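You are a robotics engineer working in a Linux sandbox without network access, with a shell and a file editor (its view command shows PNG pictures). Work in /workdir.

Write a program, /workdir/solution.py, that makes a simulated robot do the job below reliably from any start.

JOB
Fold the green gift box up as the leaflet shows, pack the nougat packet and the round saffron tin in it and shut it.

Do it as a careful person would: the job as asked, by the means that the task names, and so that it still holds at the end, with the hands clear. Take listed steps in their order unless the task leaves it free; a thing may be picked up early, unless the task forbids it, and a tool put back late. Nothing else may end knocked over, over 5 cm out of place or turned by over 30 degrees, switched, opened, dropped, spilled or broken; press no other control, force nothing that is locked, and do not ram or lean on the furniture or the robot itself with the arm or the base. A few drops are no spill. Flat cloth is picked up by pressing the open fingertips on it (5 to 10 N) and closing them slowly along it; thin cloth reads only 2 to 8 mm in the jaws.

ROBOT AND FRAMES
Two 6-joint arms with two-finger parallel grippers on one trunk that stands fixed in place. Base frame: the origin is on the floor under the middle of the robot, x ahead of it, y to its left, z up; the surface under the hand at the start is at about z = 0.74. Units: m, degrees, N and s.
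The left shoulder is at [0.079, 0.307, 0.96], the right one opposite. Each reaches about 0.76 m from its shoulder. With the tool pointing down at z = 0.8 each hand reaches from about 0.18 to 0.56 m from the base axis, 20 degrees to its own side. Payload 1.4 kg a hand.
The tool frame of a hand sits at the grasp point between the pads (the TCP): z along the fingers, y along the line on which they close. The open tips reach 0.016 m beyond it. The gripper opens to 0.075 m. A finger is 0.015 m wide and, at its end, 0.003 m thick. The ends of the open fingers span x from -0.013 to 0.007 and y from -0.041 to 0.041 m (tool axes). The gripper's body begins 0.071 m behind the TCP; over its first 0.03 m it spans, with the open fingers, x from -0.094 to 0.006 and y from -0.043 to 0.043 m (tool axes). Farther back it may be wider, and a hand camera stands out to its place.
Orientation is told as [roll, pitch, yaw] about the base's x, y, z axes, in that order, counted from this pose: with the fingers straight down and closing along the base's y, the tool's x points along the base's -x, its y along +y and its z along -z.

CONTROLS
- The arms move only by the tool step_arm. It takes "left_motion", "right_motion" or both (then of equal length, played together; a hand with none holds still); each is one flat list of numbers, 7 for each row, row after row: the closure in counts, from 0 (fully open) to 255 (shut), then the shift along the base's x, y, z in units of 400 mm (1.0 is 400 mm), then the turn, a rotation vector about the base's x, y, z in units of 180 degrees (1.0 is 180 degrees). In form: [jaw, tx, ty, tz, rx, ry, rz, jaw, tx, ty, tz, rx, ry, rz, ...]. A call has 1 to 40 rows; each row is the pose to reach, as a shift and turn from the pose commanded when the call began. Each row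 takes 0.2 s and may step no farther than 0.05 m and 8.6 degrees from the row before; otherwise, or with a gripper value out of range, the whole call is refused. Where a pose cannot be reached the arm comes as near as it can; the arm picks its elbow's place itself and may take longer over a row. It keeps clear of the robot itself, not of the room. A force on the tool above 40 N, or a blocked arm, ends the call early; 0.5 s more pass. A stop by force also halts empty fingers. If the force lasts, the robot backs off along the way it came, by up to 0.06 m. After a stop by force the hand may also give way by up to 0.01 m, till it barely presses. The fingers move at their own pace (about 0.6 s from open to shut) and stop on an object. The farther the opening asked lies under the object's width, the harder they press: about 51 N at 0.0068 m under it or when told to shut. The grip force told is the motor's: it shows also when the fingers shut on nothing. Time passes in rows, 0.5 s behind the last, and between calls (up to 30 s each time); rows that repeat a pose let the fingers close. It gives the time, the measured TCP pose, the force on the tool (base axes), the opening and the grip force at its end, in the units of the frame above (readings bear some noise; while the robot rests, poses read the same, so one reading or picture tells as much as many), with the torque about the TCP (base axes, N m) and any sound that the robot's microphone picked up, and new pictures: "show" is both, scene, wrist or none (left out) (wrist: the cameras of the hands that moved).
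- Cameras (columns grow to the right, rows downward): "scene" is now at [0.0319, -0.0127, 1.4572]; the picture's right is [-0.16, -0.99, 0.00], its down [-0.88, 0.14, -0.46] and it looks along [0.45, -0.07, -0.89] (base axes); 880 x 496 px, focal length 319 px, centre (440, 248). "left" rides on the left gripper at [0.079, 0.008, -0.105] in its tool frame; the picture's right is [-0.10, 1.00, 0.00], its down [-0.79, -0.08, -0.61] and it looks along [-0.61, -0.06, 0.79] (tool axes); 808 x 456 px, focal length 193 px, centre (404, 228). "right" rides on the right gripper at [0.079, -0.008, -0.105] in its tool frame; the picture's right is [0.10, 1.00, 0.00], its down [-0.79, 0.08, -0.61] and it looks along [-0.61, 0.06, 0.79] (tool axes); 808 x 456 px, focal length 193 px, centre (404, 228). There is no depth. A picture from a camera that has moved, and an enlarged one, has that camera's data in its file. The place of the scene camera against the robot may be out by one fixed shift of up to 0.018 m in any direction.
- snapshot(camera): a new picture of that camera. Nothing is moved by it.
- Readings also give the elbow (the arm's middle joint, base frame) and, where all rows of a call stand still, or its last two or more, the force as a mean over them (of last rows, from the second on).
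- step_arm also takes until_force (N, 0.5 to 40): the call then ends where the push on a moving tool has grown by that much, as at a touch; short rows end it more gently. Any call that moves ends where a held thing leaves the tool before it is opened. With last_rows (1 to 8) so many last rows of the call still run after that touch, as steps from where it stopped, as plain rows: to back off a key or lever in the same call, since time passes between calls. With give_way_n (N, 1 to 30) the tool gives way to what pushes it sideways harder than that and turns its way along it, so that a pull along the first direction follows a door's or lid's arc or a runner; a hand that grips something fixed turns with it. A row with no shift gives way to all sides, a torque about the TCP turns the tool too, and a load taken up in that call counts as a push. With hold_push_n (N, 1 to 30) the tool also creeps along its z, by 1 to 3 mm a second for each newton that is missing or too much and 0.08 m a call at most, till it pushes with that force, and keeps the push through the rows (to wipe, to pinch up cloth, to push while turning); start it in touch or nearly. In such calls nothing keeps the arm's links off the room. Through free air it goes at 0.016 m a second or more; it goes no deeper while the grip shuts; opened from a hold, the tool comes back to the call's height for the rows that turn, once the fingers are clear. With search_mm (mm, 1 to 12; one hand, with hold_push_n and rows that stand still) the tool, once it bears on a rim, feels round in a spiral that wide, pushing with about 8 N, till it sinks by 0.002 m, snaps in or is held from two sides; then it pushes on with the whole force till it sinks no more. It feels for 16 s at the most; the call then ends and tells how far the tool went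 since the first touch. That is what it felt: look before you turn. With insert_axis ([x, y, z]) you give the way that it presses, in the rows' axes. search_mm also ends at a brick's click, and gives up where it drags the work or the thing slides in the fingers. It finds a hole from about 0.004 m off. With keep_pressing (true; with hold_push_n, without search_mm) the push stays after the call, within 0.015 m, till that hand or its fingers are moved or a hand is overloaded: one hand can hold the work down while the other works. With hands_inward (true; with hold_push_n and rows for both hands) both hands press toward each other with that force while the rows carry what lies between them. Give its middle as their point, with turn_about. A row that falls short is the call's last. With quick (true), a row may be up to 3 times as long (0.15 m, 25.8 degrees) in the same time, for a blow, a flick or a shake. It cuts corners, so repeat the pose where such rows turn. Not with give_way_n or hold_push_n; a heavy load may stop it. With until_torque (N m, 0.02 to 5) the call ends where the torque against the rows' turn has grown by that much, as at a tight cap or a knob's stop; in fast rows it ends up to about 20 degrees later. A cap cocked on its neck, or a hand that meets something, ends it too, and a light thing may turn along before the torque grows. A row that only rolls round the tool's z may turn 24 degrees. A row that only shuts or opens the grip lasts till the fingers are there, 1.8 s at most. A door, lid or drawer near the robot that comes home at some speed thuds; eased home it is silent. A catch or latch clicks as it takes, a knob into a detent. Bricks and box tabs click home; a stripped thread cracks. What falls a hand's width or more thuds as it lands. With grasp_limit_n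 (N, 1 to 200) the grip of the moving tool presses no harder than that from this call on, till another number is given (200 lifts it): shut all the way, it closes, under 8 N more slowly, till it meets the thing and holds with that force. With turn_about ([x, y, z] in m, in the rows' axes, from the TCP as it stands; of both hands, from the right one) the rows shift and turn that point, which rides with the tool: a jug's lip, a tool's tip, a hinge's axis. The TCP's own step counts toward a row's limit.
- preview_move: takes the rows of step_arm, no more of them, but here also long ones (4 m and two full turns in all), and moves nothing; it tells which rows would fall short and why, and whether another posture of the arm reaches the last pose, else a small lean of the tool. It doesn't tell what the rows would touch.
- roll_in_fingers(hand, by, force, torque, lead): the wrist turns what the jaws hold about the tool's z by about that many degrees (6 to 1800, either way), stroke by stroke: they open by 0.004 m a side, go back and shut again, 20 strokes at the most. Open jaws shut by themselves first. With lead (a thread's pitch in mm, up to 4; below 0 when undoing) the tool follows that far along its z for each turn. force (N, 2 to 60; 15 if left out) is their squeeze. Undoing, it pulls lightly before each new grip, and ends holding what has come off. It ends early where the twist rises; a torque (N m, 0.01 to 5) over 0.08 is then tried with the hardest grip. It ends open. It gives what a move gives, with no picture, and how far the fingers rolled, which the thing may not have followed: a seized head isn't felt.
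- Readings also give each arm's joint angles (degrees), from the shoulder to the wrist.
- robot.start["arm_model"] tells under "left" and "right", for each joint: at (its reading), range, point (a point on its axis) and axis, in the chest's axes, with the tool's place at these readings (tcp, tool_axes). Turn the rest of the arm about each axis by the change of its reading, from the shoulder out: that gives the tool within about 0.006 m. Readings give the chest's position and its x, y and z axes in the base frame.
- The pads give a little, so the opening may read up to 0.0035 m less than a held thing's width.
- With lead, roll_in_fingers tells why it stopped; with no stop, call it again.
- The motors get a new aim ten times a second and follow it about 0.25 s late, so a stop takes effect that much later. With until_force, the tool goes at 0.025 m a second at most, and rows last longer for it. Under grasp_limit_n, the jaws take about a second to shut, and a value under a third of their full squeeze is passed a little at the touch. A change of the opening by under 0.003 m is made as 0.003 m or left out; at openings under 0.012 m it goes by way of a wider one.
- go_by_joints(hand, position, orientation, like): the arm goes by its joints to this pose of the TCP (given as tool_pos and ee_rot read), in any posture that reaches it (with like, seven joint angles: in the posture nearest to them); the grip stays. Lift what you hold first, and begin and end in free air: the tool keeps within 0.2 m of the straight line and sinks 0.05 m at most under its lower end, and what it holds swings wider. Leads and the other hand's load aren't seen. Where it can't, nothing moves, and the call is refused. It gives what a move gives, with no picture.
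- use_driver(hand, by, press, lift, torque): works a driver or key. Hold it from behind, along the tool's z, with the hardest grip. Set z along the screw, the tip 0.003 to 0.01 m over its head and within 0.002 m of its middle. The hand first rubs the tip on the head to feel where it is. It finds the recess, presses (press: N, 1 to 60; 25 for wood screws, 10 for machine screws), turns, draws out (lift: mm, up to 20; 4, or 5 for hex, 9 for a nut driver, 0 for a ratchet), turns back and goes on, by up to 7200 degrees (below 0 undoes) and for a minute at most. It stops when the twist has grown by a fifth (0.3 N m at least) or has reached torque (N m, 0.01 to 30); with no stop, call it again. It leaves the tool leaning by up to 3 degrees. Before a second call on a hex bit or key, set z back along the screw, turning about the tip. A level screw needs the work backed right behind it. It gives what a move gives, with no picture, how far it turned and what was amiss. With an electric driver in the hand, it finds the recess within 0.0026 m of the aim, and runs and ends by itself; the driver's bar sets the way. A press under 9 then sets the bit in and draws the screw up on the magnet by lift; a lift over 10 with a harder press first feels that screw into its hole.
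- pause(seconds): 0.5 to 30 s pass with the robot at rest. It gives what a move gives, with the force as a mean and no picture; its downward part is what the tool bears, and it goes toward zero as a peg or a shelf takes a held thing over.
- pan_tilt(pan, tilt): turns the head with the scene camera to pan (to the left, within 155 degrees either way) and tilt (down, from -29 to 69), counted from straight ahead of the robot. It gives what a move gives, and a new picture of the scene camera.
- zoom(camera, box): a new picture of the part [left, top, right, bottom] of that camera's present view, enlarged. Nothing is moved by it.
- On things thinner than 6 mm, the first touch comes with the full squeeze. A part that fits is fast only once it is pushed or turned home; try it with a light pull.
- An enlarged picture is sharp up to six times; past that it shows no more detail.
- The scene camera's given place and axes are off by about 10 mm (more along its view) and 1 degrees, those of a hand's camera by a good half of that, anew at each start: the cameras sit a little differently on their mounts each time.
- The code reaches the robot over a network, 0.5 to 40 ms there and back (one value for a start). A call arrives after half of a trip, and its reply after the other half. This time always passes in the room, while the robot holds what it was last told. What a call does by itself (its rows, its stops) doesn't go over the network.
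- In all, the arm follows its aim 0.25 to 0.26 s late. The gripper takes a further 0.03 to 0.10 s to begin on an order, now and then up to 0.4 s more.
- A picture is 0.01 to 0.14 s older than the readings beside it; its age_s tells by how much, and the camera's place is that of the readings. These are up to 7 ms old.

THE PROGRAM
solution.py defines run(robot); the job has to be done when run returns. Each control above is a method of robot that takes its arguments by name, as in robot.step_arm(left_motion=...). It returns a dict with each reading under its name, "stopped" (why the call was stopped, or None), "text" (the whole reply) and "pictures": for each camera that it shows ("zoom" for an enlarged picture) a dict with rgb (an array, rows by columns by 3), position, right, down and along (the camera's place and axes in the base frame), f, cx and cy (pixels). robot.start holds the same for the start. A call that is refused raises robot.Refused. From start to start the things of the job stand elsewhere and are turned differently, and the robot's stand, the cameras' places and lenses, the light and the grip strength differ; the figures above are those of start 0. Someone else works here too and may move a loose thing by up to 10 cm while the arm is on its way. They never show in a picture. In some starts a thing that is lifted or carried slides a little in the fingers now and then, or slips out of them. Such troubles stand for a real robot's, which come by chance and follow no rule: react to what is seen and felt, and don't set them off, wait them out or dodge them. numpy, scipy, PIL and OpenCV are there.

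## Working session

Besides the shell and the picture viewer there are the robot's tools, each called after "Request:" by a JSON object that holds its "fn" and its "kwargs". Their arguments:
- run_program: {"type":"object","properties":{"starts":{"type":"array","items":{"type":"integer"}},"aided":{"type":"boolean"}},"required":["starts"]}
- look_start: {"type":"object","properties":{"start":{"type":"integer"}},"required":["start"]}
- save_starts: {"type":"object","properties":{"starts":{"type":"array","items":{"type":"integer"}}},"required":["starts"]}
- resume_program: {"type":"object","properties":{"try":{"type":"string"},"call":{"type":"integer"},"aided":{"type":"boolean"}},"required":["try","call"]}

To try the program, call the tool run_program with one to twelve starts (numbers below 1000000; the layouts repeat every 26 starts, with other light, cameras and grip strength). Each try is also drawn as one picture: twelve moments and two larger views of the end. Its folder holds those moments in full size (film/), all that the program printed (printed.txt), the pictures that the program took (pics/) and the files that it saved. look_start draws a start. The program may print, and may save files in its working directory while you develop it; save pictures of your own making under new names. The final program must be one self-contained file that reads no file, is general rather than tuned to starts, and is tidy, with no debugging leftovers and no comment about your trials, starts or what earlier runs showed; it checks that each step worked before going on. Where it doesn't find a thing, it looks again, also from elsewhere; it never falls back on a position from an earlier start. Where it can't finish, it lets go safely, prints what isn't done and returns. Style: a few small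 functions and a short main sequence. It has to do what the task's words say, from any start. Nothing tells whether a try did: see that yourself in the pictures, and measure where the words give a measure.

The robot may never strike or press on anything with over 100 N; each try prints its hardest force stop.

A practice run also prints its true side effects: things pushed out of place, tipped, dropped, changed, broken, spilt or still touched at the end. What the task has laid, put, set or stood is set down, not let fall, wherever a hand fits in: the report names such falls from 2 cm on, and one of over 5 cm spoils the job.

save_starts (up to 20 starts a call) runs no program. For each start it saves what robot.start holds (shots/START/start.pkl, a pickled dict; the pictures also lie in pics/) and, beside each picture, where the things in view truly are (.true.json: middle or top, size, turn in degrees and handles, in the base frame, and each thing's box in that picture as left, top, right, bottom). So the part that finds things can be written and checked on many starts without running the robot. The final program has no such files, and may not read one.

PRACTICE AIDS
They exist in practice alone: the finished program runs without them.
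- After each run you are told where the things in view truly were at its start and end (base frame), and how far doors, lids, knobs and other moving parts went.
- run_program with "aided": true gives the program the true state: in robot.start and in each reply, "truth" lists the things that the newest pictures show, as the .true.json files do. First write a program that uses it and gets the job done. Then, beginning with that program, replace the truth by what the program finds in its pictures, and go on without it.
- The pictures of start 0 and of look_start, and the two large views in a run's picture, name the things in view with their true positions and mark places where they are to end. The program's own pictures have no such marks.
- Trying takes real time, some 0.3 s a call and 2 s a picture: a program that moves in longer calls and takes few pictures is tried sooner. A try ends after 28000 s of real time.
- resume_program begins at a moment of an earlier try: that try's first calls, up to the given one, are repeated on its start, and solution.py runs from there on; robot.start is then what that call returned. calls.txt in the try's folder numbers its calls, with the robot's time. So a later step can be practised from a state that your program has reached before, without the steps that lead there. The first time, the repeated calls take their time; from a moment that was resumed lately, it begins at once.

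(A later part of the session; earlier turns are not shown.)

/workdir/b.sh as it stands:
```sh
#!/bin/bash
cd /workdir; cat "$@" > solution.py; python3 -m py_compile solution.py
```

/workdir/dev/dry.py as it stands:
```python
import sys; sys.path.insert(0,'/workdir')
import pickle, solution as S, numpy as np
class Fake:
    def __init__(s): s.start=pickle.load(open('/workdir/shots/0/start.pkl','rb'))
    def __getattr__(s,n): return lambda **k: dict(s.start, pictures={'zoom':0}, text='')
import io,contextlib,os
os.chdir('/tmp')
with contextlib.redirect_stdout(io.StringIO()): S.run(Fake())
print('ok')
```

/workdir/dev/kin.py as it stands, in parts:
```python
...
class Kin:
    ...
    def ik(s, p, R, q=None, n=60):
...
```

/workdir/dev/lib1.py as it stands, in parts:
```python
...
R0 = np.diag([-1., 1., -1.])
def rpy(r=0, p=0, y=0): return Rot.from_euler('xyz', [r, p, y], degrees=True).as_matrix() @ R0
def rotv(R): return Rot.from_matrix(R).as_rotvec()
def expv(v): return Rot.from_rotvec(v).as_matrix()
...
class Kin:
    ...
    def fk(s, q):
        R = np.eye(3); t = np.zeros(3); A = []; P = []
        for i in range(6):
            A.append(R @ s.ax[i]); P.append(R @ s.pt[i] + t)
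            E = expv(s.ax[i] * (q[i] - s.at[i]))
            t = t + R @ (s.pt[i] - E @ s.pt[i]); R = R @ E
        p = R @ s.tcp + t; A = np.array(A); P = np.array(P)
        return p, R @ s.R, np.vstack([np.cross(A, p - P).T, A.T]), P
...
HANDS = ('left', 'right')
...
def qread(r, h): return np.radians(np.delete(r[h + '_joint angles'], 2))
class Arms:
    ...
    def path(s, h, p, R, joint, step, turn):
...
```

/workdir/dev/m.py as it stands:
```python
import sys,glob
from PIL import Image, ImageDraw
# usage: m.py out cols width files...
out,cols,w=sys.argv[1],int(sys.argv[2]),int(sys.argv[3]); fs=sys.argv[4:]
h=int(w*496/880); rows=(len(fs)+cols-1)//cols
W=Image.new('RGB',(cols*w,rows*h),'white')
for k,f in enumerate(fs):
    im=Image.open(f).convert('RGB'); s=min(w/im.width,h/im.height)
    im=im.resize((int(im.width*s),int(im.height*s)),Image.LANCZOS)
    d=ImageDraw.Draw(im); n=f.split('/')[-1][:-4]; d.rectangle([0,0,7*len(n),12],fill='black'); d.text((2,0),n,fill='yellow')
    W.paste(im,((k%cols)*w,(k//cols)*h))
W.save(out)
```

View /workdir/pics/a.png

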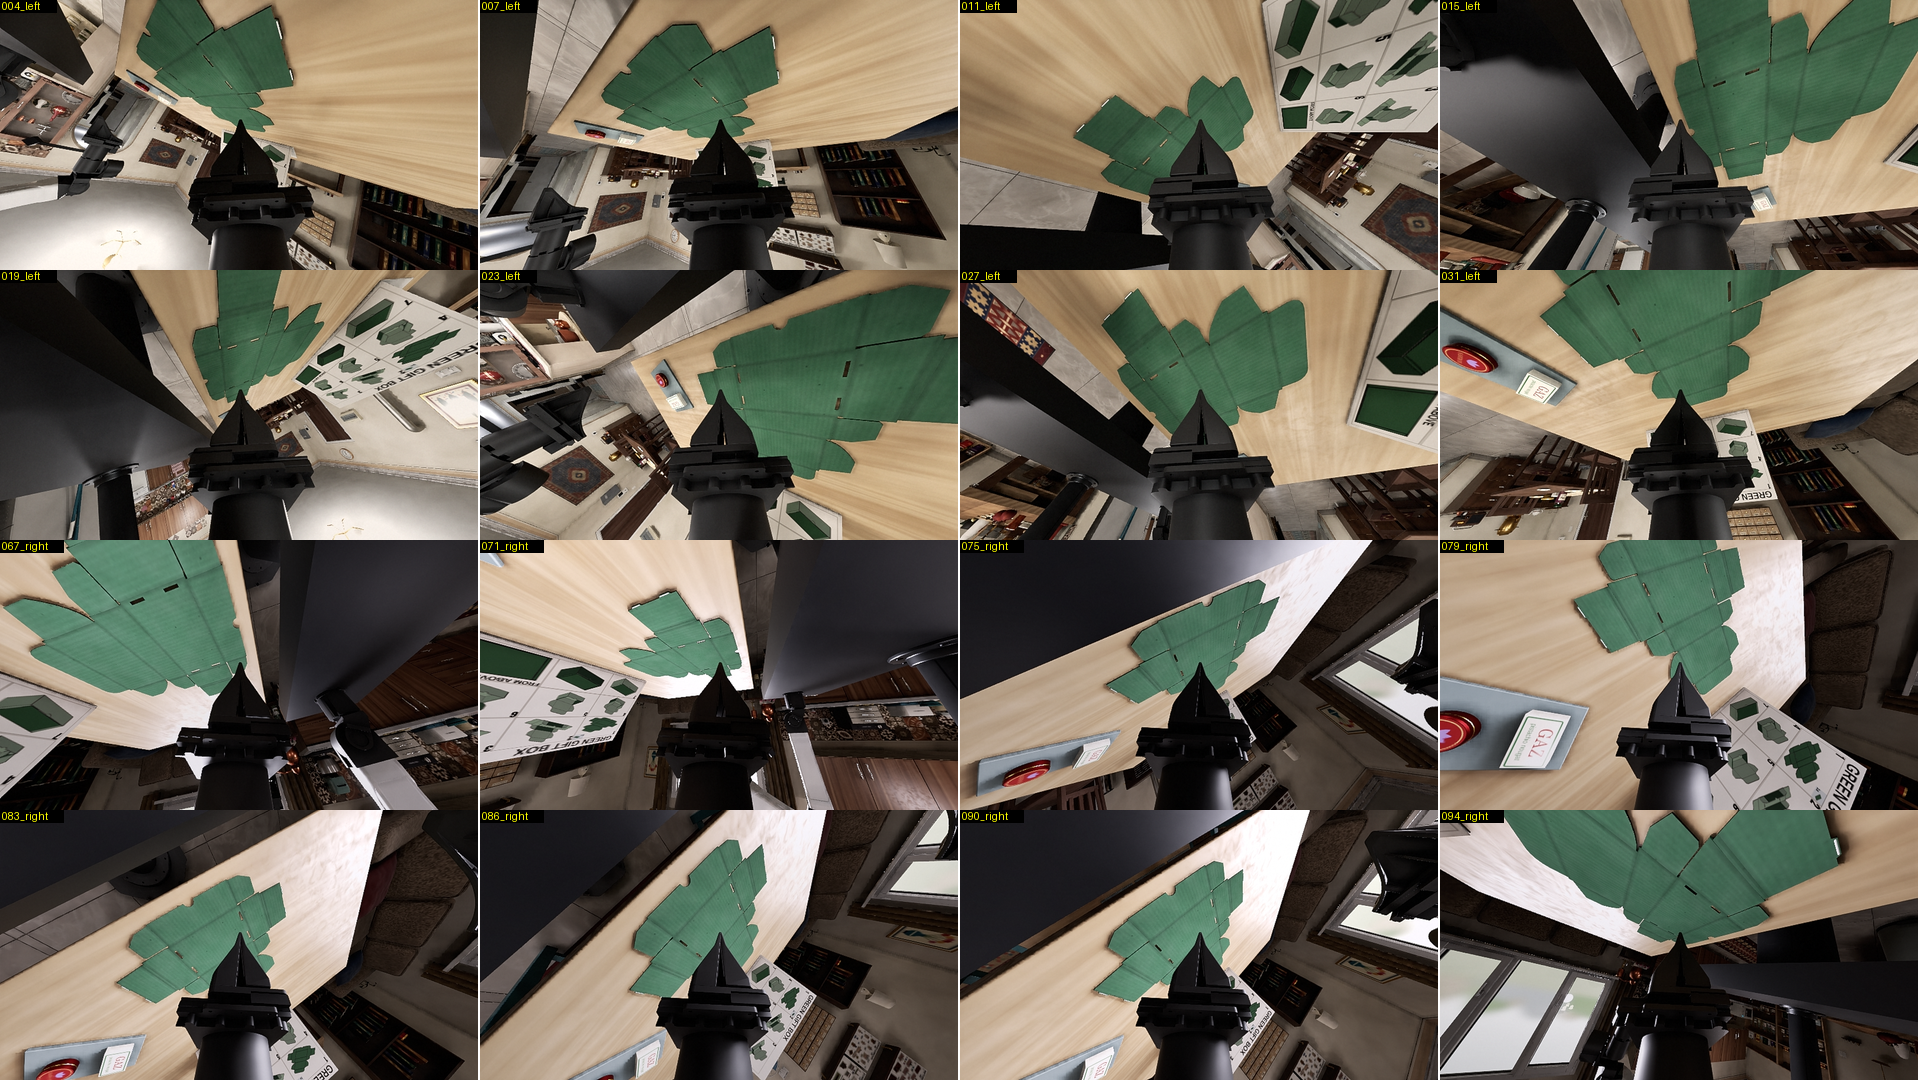

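```bash
cd /workdir; cat > dev/vis0.py <<'EOF'
import numpy as np, cv2
from scipy.optimize import least_squares
from scipy.ndimage import map_coordinates, gaussian_filter
HALF = np.array([(-105.5,0),(-106.5,4.5),(-110,9),(-116,11),(-116,91.5),(-114.5,91.5),(-112,118),(-99,144),(-62,144),(-58.8,141),(-58.5,152),(-58.5,155),(-55,155),(-51.5,218.5),
  (51.5,218.5),(55,155),(58.5,155),(58.5,152),(58.8,141),(62,144),(99,144),(112,118),(114.5,91.5),(116,91.5),(116,83.5),(118,83.5),(121,94),(128,105.5),(138,116),(151,125.5),(166,133),(204,133),(221,83.5),(227.5,83.5),(227.5,78),(259,78),(267,76.4),(274,71.5),(279,64.5),(280.5,56.5),(280.5,0)])/1000
OUT = np.vstack([HALF[:-1], (HALF[1:]*[1,-1])[::-1]])
def samples(poly, ds=0.004):
    P=[];N=[];I=[]
    for i,(a,b) in enumerate(zip(poly,np.roll(poly,-1,0))):
        L=np.linalg.norm(b-a)
        if L<0.006: continue
        n=max(1,int(L/ds)); t=(np.arange(n)+.5)/n; d=(b-a)/L
        P+=list(a+t[:,None]*(b-a)); N+=[[-d[1],d[0]]]*n; I+=[i]*n
    return np.array(P),np.array(N),np.array(I)
SP,SN,SI=samples(OUT)
def greenness(rgb):
    f=cv2.GaussianBlur(rgb.astype(np.float32),(0,0),0.7)
    return (f[...,1]-f[...,0])/(f[...,1]+f[...,0]+12)
def pj(C,R,f,cx,cy,X):
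    q=(X-C)@R; z=np.maximum(q[...,2],1e-3)
    return np.stack([cx+f*q[...,0]/z,cy+f*q[...,1]/z],-1)
def fit_cam(c,origin,expv,free_f=False,draw=None):
    C0=np.array(c['position'])-origin; R0=np.array([c['right'],c['down'],c['along']]).T
    U,_,V=np.linalg.svd(R0); R0=U@V
    g=greenness(c['rgb']); red=cv2.GaussianBlur(c['rgb'][...,0].astype(np.float32),(0,0),0.6)
    gm=np.clip(g/0.12,0,1); tb=(g<0.05)&(red>70)
    H,W=g.shape; x=np.zeros(7)
    cam=lambda x:(C0+x[:3],expv(x[3:6])@R0,c['f']*(1+x[6]*free_f),c['cx'],c['cy'])
    for rng in [30,20,12,8,5,3,3,2]:
        C=cam(x)[0]; facing=((C[:2]-SP)*SN).sum(1)>0
        X=np.c_[SP,np.where(facing,0.0,0.003)]
        u=pj(*cam(x),X); t=pj(*cam(x),X+np.c_[SN[:,1],-SN[:,0],0*SN[:,0]]*1e-4)-u
        n=np.c_[-t[:,1],t[:,0]]; n/=np.linalg.norm(n,axis=1)[:,None]+1e-12
        o=pj(*cam(x),X+np.c_[SN,0*SN[:,0]]*1e-4)-u; n*=np.sign((n*o).sum(1))[:,None]
        s=np.arange(-rng-3,rng+3.01,0.5); Q=u[:,None]+s[None,:,None]*n[:,None]
        S=lambda im:map_coordinates(im,[Q[...,1]-.5,Q[...,0]-.5],order=1,cval=0)
        G=S(gm);T=S(tb.astype('f'));Rd=S(red)
        gr=Rd[:,7:-5]-Rd[:,5:-7]
        sc=gr*G[:,:-12]*T[:,12:]*np.exp(-0.5*(s[6:-6]/rng)**2)
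        k=np.clip(sc.argmax(1),1,gr.shape[1]-2); i=np.arange(len(k))
        a,b,d=gr[i,k-1],gr[i,k],gr[i,k+1]; off=s[6:-6][k]+0.5*np.clip(0.5*(a-d)/np.minimum(a-2*b+d,-1e-3),-1,1)
        ok=(sc[i,k]>10)&(u[:,0]>3)&(u[:,0]<W-3)&(u[:,1]>3)&(u[:,1]<H-3)&((X-C)@cam(x)[1][:,2]>0.02)
        tgt=u+off[:,None]*n
        res=lambda x:np.r_[((pj(*cam(x),X[ok])-tgt[ok])*n[ok]).sum(1),x[:3]/0.01*rng/8,x[3:6]/0.08*rng/8,x[6]/0.02]
        r=least_squares(res,x,loss='cauchy',f_scale=max(0.4,rng/6),x_scale=0.01); x=r.x
    e=r.fun[:-7]; scale=np.abs((o*n).sum(1))[ok]/1e-4
    if draw is not None:
        im=cv2.resize(c['rgb'][...,::-1],None,fx=2,fy=2)
        for p,k in zip(pj(*cam(x),X),ok): cv2.circle(im,(int(p[0]*2),int(p[1]*2)),1,(0,0,255) if k else (255,0,0),-1)
        cv2.imwrite(draw,im)
    return dict(C=cam(x)[0]+origin,R=cam(x)[1],x=x,n=ok.sum(),med=np.median(np.abs(e)),idx=np.nonzero(ok)[0],emm=-e/scale*1000,scale=scale)
EOF
cat > dev/cal.py <<'EOF'
import pickle,sys,numpy as np
sys.path.insert(0,'dev'); from lib1 import *; from vis0 import *
D=[]
for d,o in [('runs/006_start0',[.345,.05,.74]),('runs/006_start6',[.345,.1,.74])]:
    for q,r in pickle.load(open(d+'/log.pkl','rb')):
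        for h,c in r.get('pictures',{}).items():
            F=fit_cam(c,np.array(o),expv,free_f=len(sys.argv)>1)
            if h=='scene': print(d,h,F['x'],F['n'],F['med']); continue
            Rt=rpy(*r[h+'_ee_rot'])
            if 'start0' in d: print(h,(Rt.T@F['x'][:3]*1000).round(1),np.degrees(Rt.T@F['x'][3:6]).round(1),round(F['x'][6],4),F['n'],round(F['med'],2),r[h+'_joint angles'])
            F.update(d=d,h=h,q=qread(r,h),p=np.array(r[h+'_tool_pos']),Rt=Rt,c={k:v for k,v in c.items() if k!='rgb'},qc=q[h]); D.append(F)
pickle.dump(D,open('/tmp/cal.pkl','wb'))
i=np.concatenate([F['idx'][F['scale']>500] for F in D]);e=np.concatenate([F['emm'][F['scale']>500] for F in D])
for k in np.unique(SI):
    m=SI[i]==k
    if k<len(HALF): 
        m2=SI[i]==len(OUT)-1-k
        print(OUT[k]*1000,'%.2f %.2f'%(np.median(e[m]) if m.any() else 9,np.median(e[m2]) if m2.any() else 9),end=' | ')
EOF
python3 dev/cal.py
```

```text
runs/006_start0 scene [ 0.0125 -0.0029  0.0045 -0.0149  0.001   0.0004  0.    ] 381 0.16629545931470957
left [  3.1  -1.2 -11.8] [ 0.5 -0.9 -0.8] 0.0 339 0.16 [-7.8, 8.6, 0.0, 135.3, 18.3, 49.2, -24.6]
left [ 2.1 -0.1 -8.6] [ 1.6 -0.5 -0.3] 0.0 343 0.24 [21.6, -11.7, 0.0, 147.1, 14.1, 86.6, -2.9]
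left [ 4.6 -9.8 -6.2] [-1.1 -1.3 -1.4] 0.0 252 0.21 [25.2, 12.8, 0.0, 121.7, 18.8, 95.9, -98.7]
left [ 2.5 -6.6 -1.6] [-0.3 -1.7 -0.4] 0.0 275 0.24 [53.9, 9.8, 0.0, 121.3, 54.2, 94.2, -51.4]
left [ 2.9 -6.7 -9.3] [-0.2 -1.2 -0.4] 0.0 328 0.13 [22.4, -40.9, 0.0, 157.7, 26.9, 73.0, -60.4]
left [ -0.1   1.2 -10.8] [0.9 0.1 0.3] 0.0 229 0.26 [36.6, 25.4, 0.0, 101.5, 43.1, 61.0, 27.6]
left [ 1.7 -7.8 -2.8] [-1.  -1.8 -1.2] 0.0 301 0.22 [35.5, 43.5, 0.0, 67.1, 75.1, 95.0, -79.6]
left [ 0.   1.1 -8.4] [ 1.  1. -0.] 0.0 239 0.18 [38.9, 43.8, 0.0, 60.6, 66.1, 99.2, 23.4]
left [ 3.7 -4.6 -9.5] [ 0.6 -0.1 -0.6] 0.0 292 0.22 [20.4, -0.6, 0.0, 135.5, 36.0, 63.0, -10.0]
left [ 5.1 -6.1 -1.2] [ 0.6 -1.7 -1.2] 0.0 222 0.27 [40.7, 41.8, 0.0, 79.8, 45.1, 106.8, -51.3]
left [ 3.2 -0.  -7.8] [ 1.  -0.5 -0.1] 0.0 324 0.22 [13.9, 12.1, 0.0, 110.8, 45.7, 83.7, -8.2]
left [ 2.6 -7.  -9.7] [-1.5 -1.1 -0.7] 0.0 344 0.21 [8.5, 22.0, 0.0, 96.6, 52.9, 59.9, -104.0]
left [ -0.9   0.6 -11.2] [1.5 0.2 0.4] 0.0 283 0.22 [1.0, 17.8, 0.0, 121.8, 34.3, 57.1, 18.1]
left [ 1.9 -8.9 -7.5] [-0.3 -1.3 -0.8] 0.0 201 0.15 [43.1, -12.2, 0.0, 155.0, 2.2, 74.6, -72.0]
left [ 2.5 -0.5 -6.7] [ 1.  -1.4 -0. ] 0.0 268 0.16 [10.1, -0.7, 0.0, 124.8, 54.3, 79.9, -16.0]
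left [ -1.2   1.2 -13.8] [ 0.2  1.1 -0.1] 0.0 222 0.13 [17.5, 12.0, 0.0, 138.2, -17.7, 71.4, 26.5]
right [-4.8 -1.8 -0.8] [2.4 1.4 0.7] 0.0 302 0.22 [38.7, 12.2, 0.0, 125.2, 21.8, 88.4, -0.7]
right [-4.   0.5 -2.4] [1.8 2.2 1.6] 0.0 328 0.19 [29.8, -14.0, 0.0, 142.7, 27.5, 66.6, -26.8]
right [-8.6 -3.6  5.6] [ 2.2 -1.8  0. ] 0.0 293 0.18 [43.3, 2.2, 0.0, 145.8, -1.3, 83.6, 66.9]
right [-7.9 -1.2  6.4] [ 2.1 -1.6  1.1] 0.0 314 0.2 [54.1, 10.0, 0.0, 132.6, 6.1, 93.6, 53.3]
right [-5.5 -1.8  5.5] [ 1.7 -1.8 -0.1] 0.0 258 0.12 [40.9, 5.6, 0.0, 139.1, 3.7, 102.9, 65.3]
right [-7.   2.5  5.9] [3.1 0.  1.7] 0.0 208 0.18 [34.2, 54.9, 0.0, 64.9, 37.8, 52.6, 22.1]
right [-3.8  3.5 -1.8] [-1.2  2.8  2.2] 0.0 271 0.14 [29.9, 28.6, 0.0, 106.4, 35.5, 55.4, -84.2]
right [-5.9  0.5  3.8] [ 2.1 -0.4  0.6] 0.0 218 0.18 [14.6, 6.3, 0.0, 140.0, -5.2, 71.5, 40.8]
right [-5.2 -0.4  0.5] [2.4 1.5 1.9] 0.0 244 0.23 [36.8, 31.1, 0.0, 96.4, 23.6, 58.0, -13.6]
right [-5.4  1.   8.9] [ 1.1 -2.7 -0.2] 0.0 275 0.19 [62.4, 34.9, 0.0, 79.9, 54.5, 119.5, 83.3]
right [-3.8  2.3  1.5] [2.  2.2 0.9] 0.0 211 0.19 [47.3, 27.5, 0.0, 97.5, 14.2, 88.2, -9.5]
right [-6.5 -0.8  3.2] [ 2.8 -0.   0.9] 0.0 295 0.21 [23.4, 4.9, 0.0, 140.3, 9.8, 58.0, 20.7]
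right [-2.8 -1.3  0.2] [1.5 1.7 1.1] 0.0 283 0.15 [55.5, 6.9, 0.0, 125.4, 18.3, 87.5, -14.9]
right [-3.6  3.  -2.3] [-2.   2.4  2.3] 0.0 312 0.18 [17.8, 22.3, 0.0, 109.3, 44.7, 48.4, -110.6]
right [-6.3 -1.5  2.5] [ 2.6 -0.2  1. ] 0.0 271 0.28 [23.7, 13.8, 0.0, 130.4, 3.0, 57.0, 27.3]
right [-6.3  0.4  2.6] [2.1 0.6 1.1] 0.0 264 0.22 [50.4, 41.7, 0.0, 66.1, 58.5, 101.1, -1.8]
runs/006_start6 scene [-0.0057 -0.0092  0.0187  0.0065 -0.0074  0.0215  0.    ] 381 0.1326754097644663
[-110.    9.] -0.29 -0.11 | [-116.   11.] 0.13 0.13 | [-114.5   91.5] 0.02 0.03 | [-112.  118.] -0.09 -0.05 | [-99. 144.] -0.02 -0.08 | [-58.8 141. ] -0.32 -0.39 | [-55. 155.] -0.61 -0.59 | [-51.5 218.5] 0.02 0.03 | [ 51.5 218.5] -0.40 -0.38 | [ 58.5 152. ] -0.09 -0.06 | [ 62. 144.] -0.12 -0.06 | [ 99. 144.] 0.13 0.11 | [112. 118.] 0.43 0.17 | [116.   91.5] 0.86 0.78 | [118.   83.5] -1.04 -0.84 | [121.  94.] -0.75 -0.58 | [128.  105.5] -0.95 -0.76 | [138. 116.] -1.09 -0.95 | [151.  125.5] -0.50 -0.46 | [166. 133.] 0.22 0.18 | [204. 133.] -0.68 -0.74 | [221.   83.5] 0.07 0.04 | [227.5  78. ] 0.07 0.10 | [259.  78.] -0.01 -0.01 | [267.   76.4] 0.08 -0.10 | [274.   71.5] 0.07 -0.08 | [279.   64.5] 0.02 0.01 | [280.5  56.5] 0.09 0.10 | [280.5  -0. ] 0.10 0.09 | 
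```

```bash
cd /workdir; python3 - <<'EOF'
s=open('dev/vis0.py').read()
s=s.replace("(-58.5,152),(-58.5,155),(-55,155),(-51.5,218.5),\n  (51.5,218.5),(55,155),(58.5,155),(58.5,152)","(-58.3,152),(-58.3,155),(-54.5,155),(-51,218.5),\n  (51,218.5),(54.5,155),(58.3,155),(58.3,152)")
s=s.replace("(118,83.5),(121,94),(128,105.5),(138,116),(151,125.5),(166,133),(204,133),(221,83.5)","(119,83.5),(121.8,93.6),(128.7,105),(138.7,115.3),(151.5,124.7),(166,133.1),(203.3,133.1),(220.3,83.5)")
open('dev/vis0.py','w').write(s)
EOF
python3 dev/cal.py >/dev/null; cat > dev/cal2.py <<'EOF'
import pickle,sys,numpy as np
sys.path.insert(0,'dev'); from lib1 import *
from scipy.optimize import least_squares
D=pickle.load(open('/tmp/cal.pkl','rb'))
st=pickle.load(open('shots/0/start.pkl','rb'))
def grav(K,q):
    p,R,J,P=K.fk(q); A=J[3:].T
    hand=p+R@[-0.04,0,-0.11]
    ms=[(1,1.47,(P[1]+P[2])/2),(2,0.98,(P[2]+P[3])/2),(3,0.47,(P[3]+P[4])/2),(4,0.4,P[5]),(5,0.7,hand)]
    return np.array([sum(A[j]@np.cross(c-P[j],[0,0,-9.81*m]) for k,m,c in ms if k>=j) for j in range(6)])
for d in sorted({F['d'] for F in D}):
  for h in HANDS:
    K=Kin(st,h); S=[F for F in D if F['d']==d and F['h']==h]
    for F in S:
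        c=F['c']; F['Rc']=F['Rt'].T@np.array([c['right'],c['down'],c['along']]).T; F['tc']=F['Rt'].T@(c['position']-F['p']); F['g']=grav(K,F['q']); F['s']=np.tanh(np.degrees(F['qc']-F['q'])/0.4)
    Rc=Rot.from_matrix([F['Rc'] for F in S]).mean().as_matrix(); tc=np.mean([F['tc'] for F in S],0)
    print(d,h,tc,np.std([F['tc'] for F in S],0))
    for name,mask in [('off',[1,0,0,0]),('off+flex',[1,1,0,0]),('off+flex+bl',[1,1,1,0]),('off+flex+bl+dir',[1,1,1,1])]:
        def res(x,pr=False):
            e=[]
            for F in S:
                q=F['q']+np.radians(x[:6]+mask[1]*x[6:12]*F['g']+mask[2]*x[12:18]*np.tanh(F['g']/0.05)+mask[3]*x[24:30]*F['s'])
                p0,R0_,_,_=K.fk(F['q']); p,R,_,_=K.fk(q); p=p+F['p']-p0; R=R@R0_.T@F['Rt']
                e.append(np.r_[(p+R@(tc+x[18:21]/1000)-F['C'])*1000,np.degrees(rotv(R@expv(np.radians(x[21:24]))@Rc@F['R'].T))*4])
            if pr: return np.array(e)
            return np.r_[np.ravel(e),x[:18]/3,x[18:21]/10,x[21:]/2]
        r=least_squares(res,np.zeros(30)); e=res(r.x,1)
        print('  ',name,'rms mm',e[:,:3].std(0).round(2),'deg',(e[:,3:].std(0)/4).round(2),'\n      off',r.x[:6].round(2),*(['flex',r.x[6:12].round(2)] if mask[1] else []),*(['bl',r.x[12:18].round(2)] if mask[2] else []),*(['dir',r.x[24:].round(2)] if mask[3] else []),'cam',r.x[18:24].round(1))
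print(np.array([F['g'] for F in S]).round(2)[:6])
EOF
python3 dev/cal2.py
```

```text
runs/006_start0 left [ 0.0788  0.0077 -0.1047] [0.0002 0.0004 0.0002]
   off rms mm [1.51 1.06 1.22] deg [0.37 0.4  0.4 ] 
      off [-0.89 -0.25  1.09 -1.1  -1.9   0.1 ] cam [ -0.8  -2.8 -11.   -0.7   0.2   0.4]
   off+flex rms mm [1.57 1.03 0.98] deg [0.34 0.33 0.37] 
      off [-0.89 -0.82  1.06 -1.11 -2.    0.12] flex [ 0.    0.04 -0.01  0.68  1.48  4.95] cam [-0.6 -2.6 -9.7 -0.6  0.3  0.4]
   off+flex+bl rms mm [1.58 1.06 0.94] deg [0.32 0.3  0.34] 
      off [-0.89 -0.43  0.72 -0.95 -1.98  0.14] flex [-0.    0.05 -0.12  0.64  1.93  0.08] bl [ 0.   -0.43  0.72  0.1  -0.11  1.45] cam [-0.5 -2.7 -9.2 -0.6  0.2  0.4]
   off+flex+bl+dir rms mm [1.37 1.01 0.77] deg [0.22 0.2  0.15] 
      off [-0.8  -0.37  0.64 -1.11 -1.86  0.18] flex [ 0.    0.05 -0.08  0.62  1.41  0.02] bl [ 0.   -0.37  0.64 -0.03 -0.13  0.24] dir [-0.13 -0.1  -0.18 -0.28 -0.23 -0.46] cam [ 0.  -2.7 -9.9 -0.5  0.2  0.3]
runs/006_start0 right [ 0.0794 -0.0077 -0.1051] [0.0003 0.0003 0.0002]
   off rms mm [0.98 1.62 1.12] deg [0.31 0.25 0.44] 
      off [ 0.34  0.62 -0.27  0.86  2.76  0.69] cam [-7.2  0.1  0.8 -0.2  0.   0.4]
   off+flex rms mm [0.9  1.6  1.14] deg [0.29 0.23 0.44] 
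      off [ 0.31  0.52 -0.14  0.75  2.71  0.73] flex [ 0.    0.01 -0.04  0.46  0.56  4.67] cam [-7.1  0.2  1.4 -0.3 -0.1  0.4]
   off+flex+bl rms mm [0.92 1.66 1.22] deg [0.3  0.16 0.36] 
      off [ 0.31  0.16 -0.11  0.42  2.7   0.83] flex [-0.    0.02 -0.06  0.75  0.99  0.06] bl [-0.    0.16 -0.11  0.45 -0.08  1.55] cam [-6.7  0.1  2.3 -0.3 -0.1  0.4]
   off+flex+bl+dir rms mm [0.68 1.21 1.03] deg [0.22 0.13 0.22] 
      off [ 0.27  0.37 -0.31  0.42  2.81  0.67] flex [-0.   -0.01  0.01  0.48  0.72 -0.01] bl [ 0.    0.37 -0.31  0.43 -0.17  0.13] dir [-0.28  0.01 -0.06 -0.2  -0.26 -0.48] cam [-6.4  0.2  1.4 -0.3 -0.1  0.3]
runs/006_start6 left [ 0.079   0.0074 -0.105 ] [0.0003 0.0003 0.0002]
   off rms mm [2.57 3.2  3.96] deg [0.36 0.32 0.18] 
      off [-1.17  1.71 -2.95  4.79 -0.22 -1.41] cam [-1.6  0.2  4.7 -0.8  0.2  0.8]
   off+flex rms mm [2.25 3.34 2.51] deg [0.43 0.46 0.18] 
      off [-1.19  3.49 -4.51  4.41 -0.25 -1.48] flex [-0.   -0.18  0.3  -0.04 -1.57  0.53] cam [-1.3 -0.3  2.7 -1.   0.3  0.8]
   off+flex+bl rms mm [2.24 3.37 2.5 ] deg [0.4  0.46 0.18] 
      off [-1.21  1.94 -2.24  4.47 -0.29 -1.5 ] flex [-0.   -0.18  0.29 -0.11  0.18  0.01] bl [-0.    1.58 -2.24  0.04 -0.35  0.23] cam [-1.4 -0.3  2.8 -1.   0.2  0.8]
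   off+flex+bl+dir rms mm [2.19 3.17 2.45] deg [0.39 0.46 0.14] 
      off [-1.09  1.86 -2.38  4.43 -0.34 -1.44] flex [ 0.   -0.16  0.35  0.08  0.38 -0.01] bl [ 0.    1.54 -2.38 -0.05 -0.37 -0.16] dir [-0.38  0.05  0.11  0.07 -0.06 -0.05] cam [-1.2 -0.1  2.6 -1.   0.3  0.8]
runs/006_start6 right [ 0.0793 -0.0074 -0.1049] [0.0004 0.0002 0.0002]
   off rms mm [1.11 1.87 1.33] deg [0.23 0.28 0.3 ] 
      off [ 0.84 -0.67  1.42 -2.22  0.4  -2.61] cam [  6.6  -2.4 -11.    0.3  -0.6  -0.9]
   off+flex rms mm [1.07 2.01 1.01] deg [0.22 0.21 0.28] 
      off [ 0.79 -1.55  1.4  -2.21  0.27 -2.62] flex [-0.    0.07  0.    0.49  0.77  3.45] cam [ 6.7 -2.6 -9.4  0.3 -0.6 -0.9]
   off+flex+bl rms mm [1.03 2.   1.04] deg [0.2  0.18 0.26] 
      off [ 0.78 -0.85  0.73 -2.28  0.24 -2.52] flex [ 0.    0.08 -0.03  0.41  0.1   0.06] bl [-0.   -0.85  0.73  0.25  0.16  1.08] cam [ 7.  -2.7 -9.1  0.3 -0.6 -0.8]
   off+flex+bl+dir rms mm [0.99 1.68 0.94] deg [0.22 0.18 0.21] 
      off [ 0.79 -0.96  0.84 -2.06  0.24 -2.5 ] flex [-0.    0.11 -0.09  0.22 -0.46  0.06] bl [ 0.   -0.96  0.84  0.22  0.29  1.23] dir [-0.35 -0.12 -0.13 -0.23 -0.12 -0.04] cam [ 7.5 -2.7 -9.   0.3 -0.6 -0.8]
[[ 0.   11.2   5.28  0.2   0.11 -0.01]
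 [ 0.    4.12  5.23  0.68  0.15 -0.  ]
 [ 0.    6.04  4.59  0.91  0.04 -0.02]
 [ 0.   12.5   5.   -0.09  0.33 -0.01]
 [ 0.   10.    5.4   0.59  0.16 -0.01]
 [ 0.    6.39  4.59  1.    0.1  -0.02]]
```

```bash
cd /workdir; python3 - <<'EOF'
s=open('dev/kin.py').read().split("if __name__")[0]
open('dev/lib2.py','w').write(s+'''
import cv2
HANDS = ('left', 'right')
def RX(a): return expv([np.radians(a), 0, 0])
def RY(a): return expv([0, np.radians(a), 0])
def RZ(a): return expv([0, 0, np.radians(a)])
def proj(c, p):
    q = (np.array(p) - c['position']) @ np.array([c['right'], c['down'], c['along']]).T
    return np.stack([c['cx'] + c['f'] * q[..., 0] / q[..., 2], c['cy'] + c['f'] * q[..., 1] / q[..., 2]], -1)
def qread(r, h): return np.radians(np.delete(r[h + '_joint angles'], 2))
FRIC = np.radians([0.33, 0.95, 0.75, 0.8, 0.88, 0.75])
KP = np.array([80, 80, 80, 10, 10, 10.])
OFF0 = {'left': np.radians([-0.89, -0.25, 1.09, -1.1, -1.9, 0.1]), 'right': np.radians([0.34, 0.62, -0.27, 0.86, 2.76, 0.69])}
BOX0 = np.array([0.345, 0.05, 0.74])
def jaw(w): return int(round(255 * (1 - np.clip(w, 0, 75) / 75)))
class W:
    """waypoint: tip point in box frame mm, R, opening mm, finger (-1,0,1 along tool y), force N"""
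    def __init__(s, p, R, w=0, f=0, F=(0, 0, 0)): s.p = np.array(p, float); s.R = R; s.w = w; s.f = f; s.F = np.array(F, float)
    def but(s, **k):
        d = dict(p=s.p, R=s.R, w=s.w, f=s.f, F=s.F); d['p'] = d['p'] + k.pop('d', 0); d.update(k); return W(**d)
    def off(s): return np.array([1.5, s.f * (s.w / 2 + 1), 16]) / 1000
class Arms:
    def __init__(s, robot, box=BOX0, off=OFF0, state=None):
        s.r = robot; s.last = robot.start; s.box = np.array(box); s.yaw = 0; s.off = off
        st = state or {}
        s.K = st.get('K') or {h: Kin(robot.start, h) for h in HANDS}
        s.qc = st.get('qc') or {h: qread(robot.start, h) for h in HANDS}
        s.qd = st.get('qd') or {h: qread(robot.start, h) for h in HANDS}
        s.at = st.get('at') or {h: None for h in HANDS}
        s.n = 0
    def world(s, w):
        B = RZ(s.yaw); R = B @ w.R
        return s.box + B @ w.p / 1000 - R @ w.off(), R
    def tip(s, h, w=None):
        p, R, _, _ = s.K[h].fk(qread(s.last, h) + s.off[h])
        return RZ(-s.yaw) @ (p + R @ (w or s.at[h]).off() - s.box) * 1000
    def solve(s, h, w, q):
        p, R = s.world(w); K = s.K[h]
        qq, e = K.ik(p, R, q + s.off[h])
        if e > 1e-3: qq, e = K.ik(p, R, np.radians([0, 30, 80, 30, 90, 0]))
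        assert e < 1e-3, (h, w.p, np.degrees(qq), e)
        return qq - s.off[h]
    def plan(s, h, ws, joint, step, turn):
        K = s.K[h]; out = []; q = s.qd[h]; a = s.at[h]
        for w in ws:
            if joint or a is None:
                q1 = s.solve(h, w, q); joint = False
                for n in range(1, 90):
                    P = [K.fk(q + (q1 - q) * i / n)[:2] for i in range(n + 1)]
                    if all(np.linalg.norm(x[0] - y[0]) < 0.025 and np.degrees(np.linalg.norm(rotv(x[1] @ y[1].T))) < 5 for x, y in zip(P, P[1:])): break
                out += [(q + (q1 - q) * i / n, w.but(F=w.F * (i == n))) for i in range(1, n + 1)]; q = q1
            else:
                v = rotv(w.R @ a.R.T)
                n = max(1, int(np.ceil(np.linalg.norm(w.p - a.p) / step)), int(np.ceil(np.degrees(np.linalg.norm(v)) / turn)), int(np.linalg.norm(w.F - a.F) / 2.5))
                for i in range(1, n + 1):
                    t = i / n; m = W(a.p + t * (w.p - a.p), expv(v * t) @ a.R, a.w + t * (w.w - a.w), a.f + t * (w.f - a.f), a.F + t * (w.F - a.F))
                    q = s.solve(h, m, q); out.append((q, m))
            a = w
        return out
    def go(s, joint=False, step=12, turn=4, hold=1, quiet=False, **kw):
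        tg = {h: kw.pop(h) for h in HANDS if h in kw}
        P = {}
        for h, ws in tg.items():
            K = s.K[h]; P[h] = []; prev = s.qd[h]; lead = getattr(s, 'lead' + h, np.zeros(6))
            for q, w in s.plan(h, ws if isinstance(ws, list) else [ws], joint, step, turn):
                lead = np.clip(lead + (q - prev) / np.radians(0.15), -1, 1); prev = q
                J = K.fk(q + s.off[h])[2]
                P[h].append((q + FRIC * lead + J[:3].T @ (RZ(s.yaw) @ w.F) / KP, jaw(w.w)))
            s.qd[h] = q; s.at[h] = w; setattr(s, 'lead' + h, lead)
        for h in P:
            K = s.K[h]; Q = []; prev = s.qc[h]
            for q, j in P[h]:
                q = np.clip(q, K.rng[:, 0] + 0.005, K.rng[:, 1] - 0.005)
                a, b = K.fk(prev), K.fk(q)
                n = int(max(np.linalg.norm(a[0] - b[0]) / 0.047, np.linalg.norm(rotv(a[1] @ b[1].T)) / np.radians(8.2))) + 1
                Q += [(prev + (q - prev) * i / n, j) for i in range(1, n + 1)]; prev = q
            P[h] = Q
        n = max(map(len, P.values())) + hold
        for k in range(0, n, 40):
            a = dict(kw)
            for h in P:
                rows = (P[h] + [P[h][-1]] * n)[k:min(n, k + 40)]; p0, R0_ = s.K[h].fk(s.qc[h])[:2]; m = []
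                for q, j in rows:
                    p, R = s.K[h].fk(q)[:2]; m += [j, *((p - p0) / 0.4), *(rotv(R @ R0_.T) / np.pi)]
                a[h + '_motion'] = [float(x) for x in m]; s.qc[h] = rows[-1][0]
            s.last = r = s.r.step_arm(**a); s.n += 1
            extra = [l for l in r['text'].split('\\n') if not l.startswith(('clock', 'left_', 'right_', 'chest', 'head', 'left joints', 'right joints'))]
            if extra or r['stopped']: print('!!', r['stopped'], extra)
        if not quiet:
            for h in P: print(s.n, h[0], s.at[h].p.round(0), 'err', (s.tip(h) - s.at[h].p).round(1), 'w', r[h + '_grip_width'], end=' | ')
            print()
        return r
    def look(s, half=0.2, at=(30, 0, 30), cam='scene'):
        if cam == 'scene':
            c = s.r.start['pictures']['scene'] if not hasattr(s, 'cam') else s.cam
            u = proj(c, s.box + np.array(at) / 1000); d = max(74, half * c['f'] / 0.75)
            r = s.r.zoom(camera='scene', box=[int(u[0] - d), int(u[1] - d * 0.56), int(u[0] + d), int(u[1] + d * 0.56)])
        else: r = s.r.snapshot(camera=cam)
        s.n += 1; s.truth(r); return r
    def truth(s, r):
        o = []
        for t in r.get('truth') or []:
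            if t['name'] == 'green gift box': o.append('box %s %s tilt %s' % (((np.array(t['centre']) - s.box) * 1000).round(0), round(t['yaw'] + 90, 1), t['tilt']))
            elif 'now' in t and abs(t['now']) > 0.9: o.append(''.join(x[0] for x in t['name'].split()[3:]).upper() + '=%.0f' % t['now'])
        print('   T%d' % s.n, ' '.join(sorted(o)))
''')
EOF
cat > dev/e4.py <<'EOF'
def run(robot):
    A = Arms(robot)
    RL = RX(-20) @ rpy(0, 0, -90); RR = RX(45) @ rpy()
    h = W([0, 20, 40], RL); s = W([0, -235, 30], RR, 25, -1)
    A.go(left=h, right=s)
    A.go(left=h.but(p=[0, 20, 3], F=[0, 0, -10]), right=s.but(p=[0, -235, 0], F=[0, 0, -2]))
    A.go(right=s.but(p=[0, -219, 0], F=[0, 0.5, -1.5]), step=4)
    A.go(right=s.but(p=[0, -219, 0], F=[0, 2.5, -1]), step=4); A.look(); A.look(cam='right')
    for a in [8, 16, 30, 45]:
        c, n = np.cos(np.radians(a)), np.sin(np.radians(a))
        A.go(right=s.but(p=[0, -93 - 126 * c, 126 * n], F=[0, 2.5 * c, -2.5 * n + 0.5]), step=5); A.look()
    A.go(right=A.at['right'].but(d=[0, -70, -20], F=[0, 0, 0])); A.look()
    robot.pause(seconds=10); A.look()
EOF
./b.sh dev/lib2.py dev/e4.py; sed -i "s/dict(s.start, pictures={'zoom':0}, text='')/dict(s.start, pictures={'zoom':0}, text='clock', stopped=None)/" dev/dry.py; python3 dev/dry.py 2>&1 | tail -3
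cat > v.sh <<'EOF'
#!/bin/bash
# v.sh cols width [glob] : montage of last run's pictures
cd /workdir; d=${RUN:-$(ls -d runs/* | tail -1)}; echo $d
python3 dev/m.py pics/a.png $1 $2 $(ls $d/pics/${3:-*}.png | grep -v '/000_')
EOF
chmod +x v.sh
```

```text
ok
```

Request:
{"fn": "run_program", "kwargs": {"starts": [0], "aided": true}}

```text
start 0: the program ran to its end; ended at 29 s after 18 calls; force stops 0; side effects: gift box is still touched; picture: runs/007_start0/film.png
truly, at the start (base frame, m): green gift box middle [0.345, 0.05, 0.741], turned -90.0 degrees; nougat packet middle [0.385, -0.315, 0.756], turned -75.0 degrees; green gift box inside top [0.349, 0.05, 0.743], turned -90.0 degrees; round saffron tin middle [0.296, -0.338, 0.756], turned -75.0 degrees; sweets board middle [0.339, -0.327, 0.744], turned -75.0 degrees; green gift box left inner wall middle [0.345, 0.238, 0.741], turned to 0.0 degrees (shut 90.0, open 0.0); green gift box left wall top middle [0.345, 0.206, 0.741], turned to 0.0 degrees (shut 90.0, open 0.0); green gift box right inner wall middle [0.345, -0.138, 0.741], turned to 0.0 degrees (shut 90.0, open 0.0); green gift box left outer wall middle [0.345, 0.173, 0.741], turned to -0.0 degrees (shut 90.0, open 0.0); green gift box right wall top middle [0.345, -0.106, 0.741], turned to 0.0 degrees (shut 90.0, open 0.0); green gift box left front ear middle [0.26, 0.165, 0.741], turned to -0.0 degrees (shut 90.0, open 0.0); green gift box right outer wall middle [0.345, -0.073, 0.741], turned to -0.0 degrees (shut 90.0, open 0.0); green gift box left back ear middle [0.43, 0.165, 0.741], turned to 0.0 degrees (shut 90.0, open 0.0); green gift box right back ear middle [0.43, -0.065, 0.741], turned to 0.0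 degrees (shut 90.0, open 0.0); green gift box right front ear middle [0.26, -0.065, 0.741], turned to -0.0 degrees (shut 90.0, open 0.0); green gift box right lid wing middle [0.516, -0.054, 0.741], turned to 0.0 degrees (shut 90.0, open 0.0)
truly, at the end (base frame, m): green gift box middle [0.345, 0.05, 0.741], turned -90.0 degrees; nougat packet middle [0.385, -0.315, 0.756], turned -75.0 degrees; green gift box inside top [0.349, 0.05, 0.743], turned -90.0 degrees; round saffron tin middle [0.296, -0.338, 0.756], turned -75.0 degrees; green gift box front wall middle [0.259, 0.05, 0.741], turned to 0.0 degrees (shut 90.0, open 0.0); green gift box left outer wall middle [0.345, 0.173, 0.741], turned to 0.0 degrees (shut 90.0, open 0.0); green gift box back wall middle [0.431, 0.05, 0.741], turned to -0.0 degrees (shut 90.0, open 0.0); green gift box right inner wall middle [0.345, -0.138, 0.741], turned to 0.0 degrees (shut 90.0, open 0.0); green gift box left front ear middle [0.26, 0.165, 0.741], turned to 0.0 degrees (shut 90.0, open 0.0); green gift box left wall top middle [0.345, 0.206, 0.741], turned to -0.0 degrees (shut 90.0, open 0.0); green gift box right wall top middle [0.345, -0.106, 0.741], turned to -0.0 degrees (shut 90.0, open 0.0); green gift box left back ear middle [0.43, 0.165, 0.741], turned to 0.0 degrees (shut 90.0, open 0.0); green gift box right outer wall middle [0.345, -0.073, 0.741], turned to 0.0 degrees (shut 90.0, open 0.0); sweets board middle [0.339, -0.327, 0.744], turned -75.0 degrees; green gift box left inner wall middle [0.345, 0.238, 0.741], turned to -0.0 degrees (shut 90.0, open 0.0); green gift box right front ear middle [0.26, -0.065, 0.742], turned to 0.0 degrees (shut 90.0, open 0.0)
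truly, parts that move: green gift box left inner wall turns from 90 (shut) to 0 (open) degrees: 0 at the start, 0 to 0 on the way, -0 at the end; green gift box left wall top turns from 90 (shut) to 0 (open) degrees: 0 at the start, 0 to 0 on the way, -0 at the end; green gift box right inner wall turns from 90 (shut) to 0 (open) degrees: 0 at the start, 0 to 0 on the way, 0 at the end; green gift box left outer wall turns from 90 (shut) to 0 (open) degrees: -0 at the start, -0 to -0 on the way, 0 at the end; green gift box right wall top turns from 90 (shut) to 0 (open) degrees: 0 at the start, 0 to 0 on the way, -0 at the end; green gift box left front ear turns from 90 (shut) to 0 (open) degrees: -0 at the start, -0 to -0 on the way, 0 at the end; green gift box right outer wall turns from 90 (shut) to 0 (open) degrees: -0 at the start, -0 to -0 on the way, 0 at the end; green gift box left back ear turns from 90 (shut) to 0 (open) degrees: 0 at the start, 0 to 0 on the way, 0 at the end
1 l [ 0. 20. 40.] err [-1.  -1.5 -1.6] w 0.0 | 1 r [   0. -235.   30.] err [-1.7 -0.4 -1.3] w 0.0252 | 
2 l [ 0. 20.  3.] err [-17.1  10.7  -1. ] w 0.0 | 2 r [   0. -235.    0.] err [-4.4 -0.6 -2.2] w 0.0252 | 
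3 r [   0. -219.    0.] err [-1.  -1.8 -1.6] w 0.0252 | 
4 r [   0. -219.    0.] err [-1.7 -0.1 -1.4] w 0.0252 | 
   T5 box [0. 0. 1.] 0.0 tilt 0
   T6 box [0. 0. 1.] 0.0 tilt 0
7 r [   0. -218.   18.] err [-5.4  4.7  0.9] w 0.0252 | 
   T8 box [0. 0. 1.] 0.0 tilt 0
9 r [   0. -214.   35.] err [-4.9  6.5  2. ] w 0.0252 | 
   T10 box [0. 0. 1.] 0.0 tilt 0
11 r [   0. -202.   63.] err [-2.7  4.4  1.2] w 0.0252 | 
   T12 box [0. 0. 1.] 0.0 tilt 0
13 r [   0. -182.   89.] err [-2.7  2.7 -2.5] w 0.0252 | 
   T14 box [0. 0. 1.] 0.0 tilt 0
15 r [   0. -252.   69.] err [-0.4 -0.4 -2.4] w 0.0252 | 
   T16 box [0. 0. 1.] 0.0 tilt 0
   T17 box [0. 0. 1.] 0.0 tilt 0
```

```bash
cd /workdir; ./v.sh 3 600
```

```text
runs/007_start0
```

View /workdir/pics/a.png

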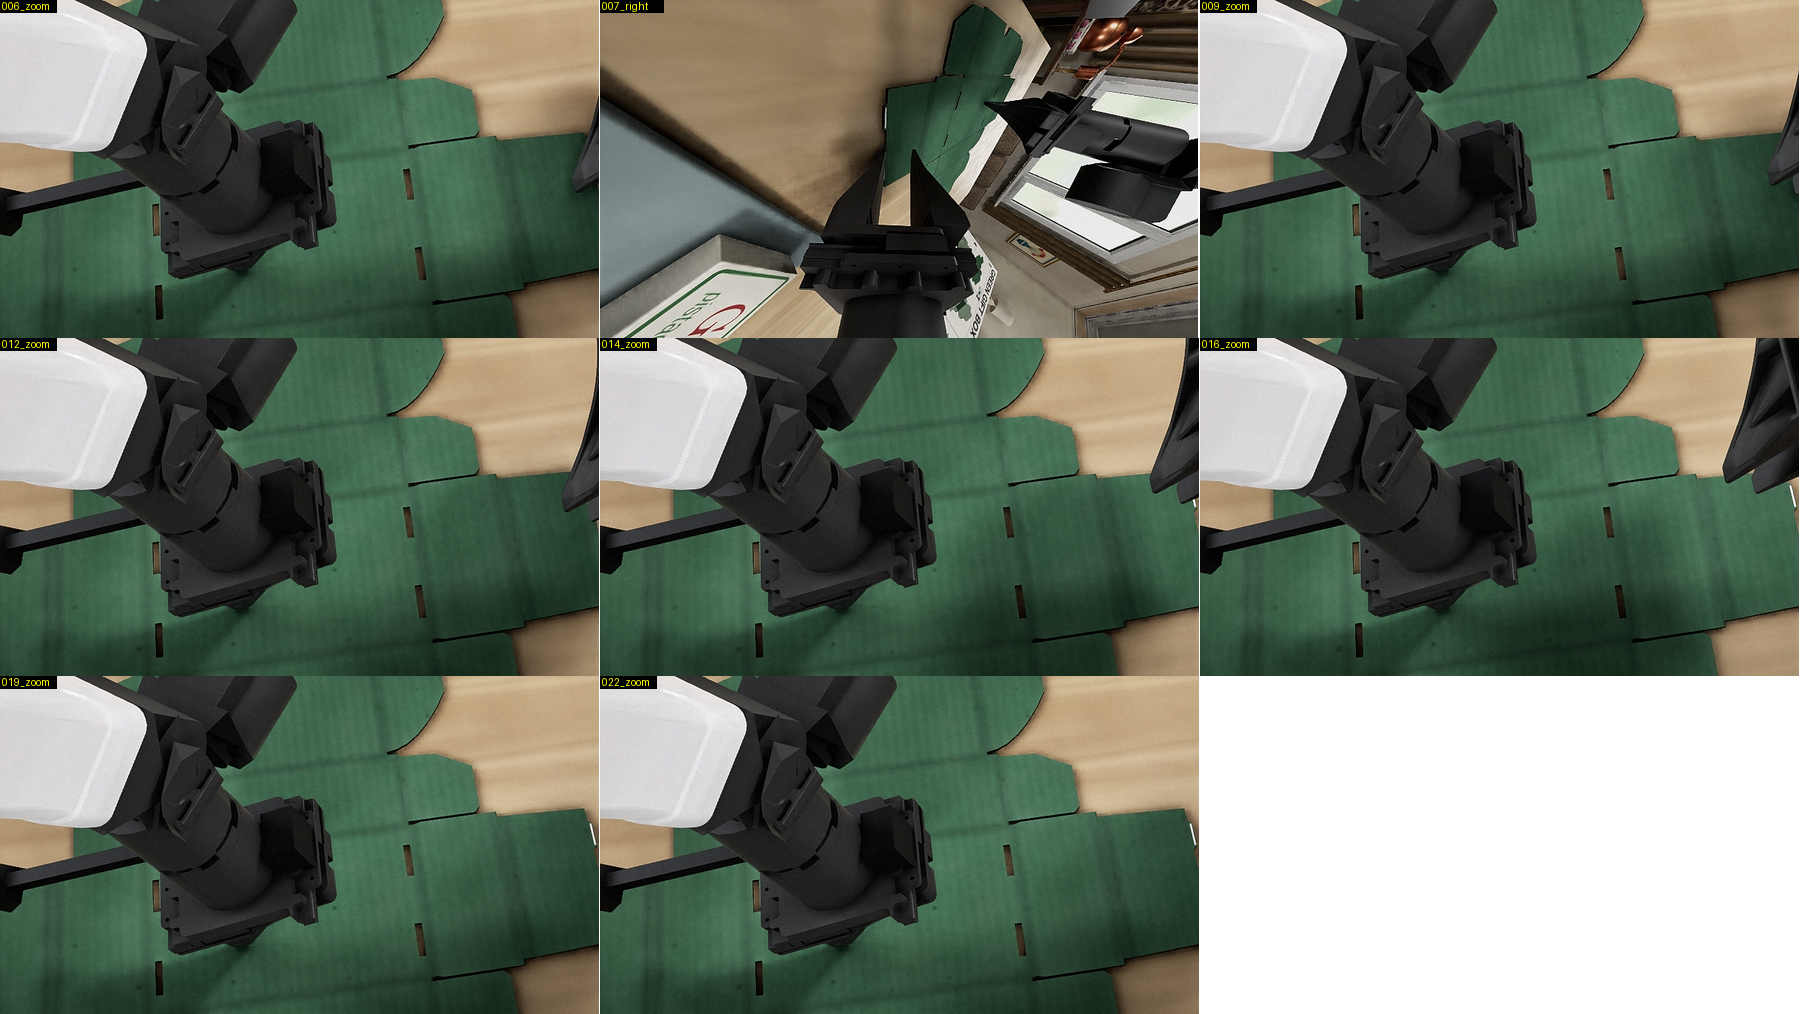

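```bash
cd /workdir; cat >> dev/lib2.py <<'EOF'
    def tipzoom(s, h, d=70, c=(404, 205)):
        r = s.r.zoom(camera=h, box=[int(c[0] - d), int(c[1] - d * 0.56), int(c[0] + d), int(c[1] + d * 0.56)]); s.n += 1; s.truth(r); return r
    def press(s, h, w, F=10):
        s.go(**{h: [w.but(d=[0, 0, 12]), w.but(d=[0, 0, -3])]}, quiet=True, hold=0)
        return s.go(**{h: w.but(F=[0, 0, -F])})
EOF
cat > dev/e4.py <<'EOF'
def run(robot):
    A = Arms(robot)
    RL = RX(-20) @ rpy(0, 0, -90)
    h = W([0, 40, 40], RL)
    A.go(left=h, right=W([0, -235, 30], RX(45) @ rpy(), 25, -1))
    A.press('left', h.but(p=[0, 40, 3]), 12)
    for tilt, Fy in [(50, 5), (25, 5), (5, 5), (-15, 5)]:
        s = W([0, -232, 25], RX(tilt) @ rpy(), 30 if tilt > 20 else 0, -1)
        A.go(right=s, quiet=True)
        A.press('right', s.but(p=[0, -232, 0]), 2)
        A.go(right=[s.but(p=[0, -219, 0], F=[0, 1, -2]), s.but(p=[0, -219, 0], F=[0, Fy, -2])], step=4); A.tipzoom('right')
        A.go(right=[s.but(p=[0, -219, 0], F=[0, Fy, -1]), s.but(p=[0, -219, 0], F=[0, Fy, 0]), s.but(p=[0, -219, 4], F=[0, Fy, 0])], step=1); A.tipzoom('right')
        A.go(right=s.but(p=[0, -218, 15], F=[0, Fy, 0]), step=2); A.tipzoom('right')
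        A.go(right=s.but(p=[0, -250, 40]), quiet=True)
EOF
./b.sh dev/lib2.py dev/e4.py; python3 dev/dry.py 2>&1 | tail -3
```

```text
ok
```

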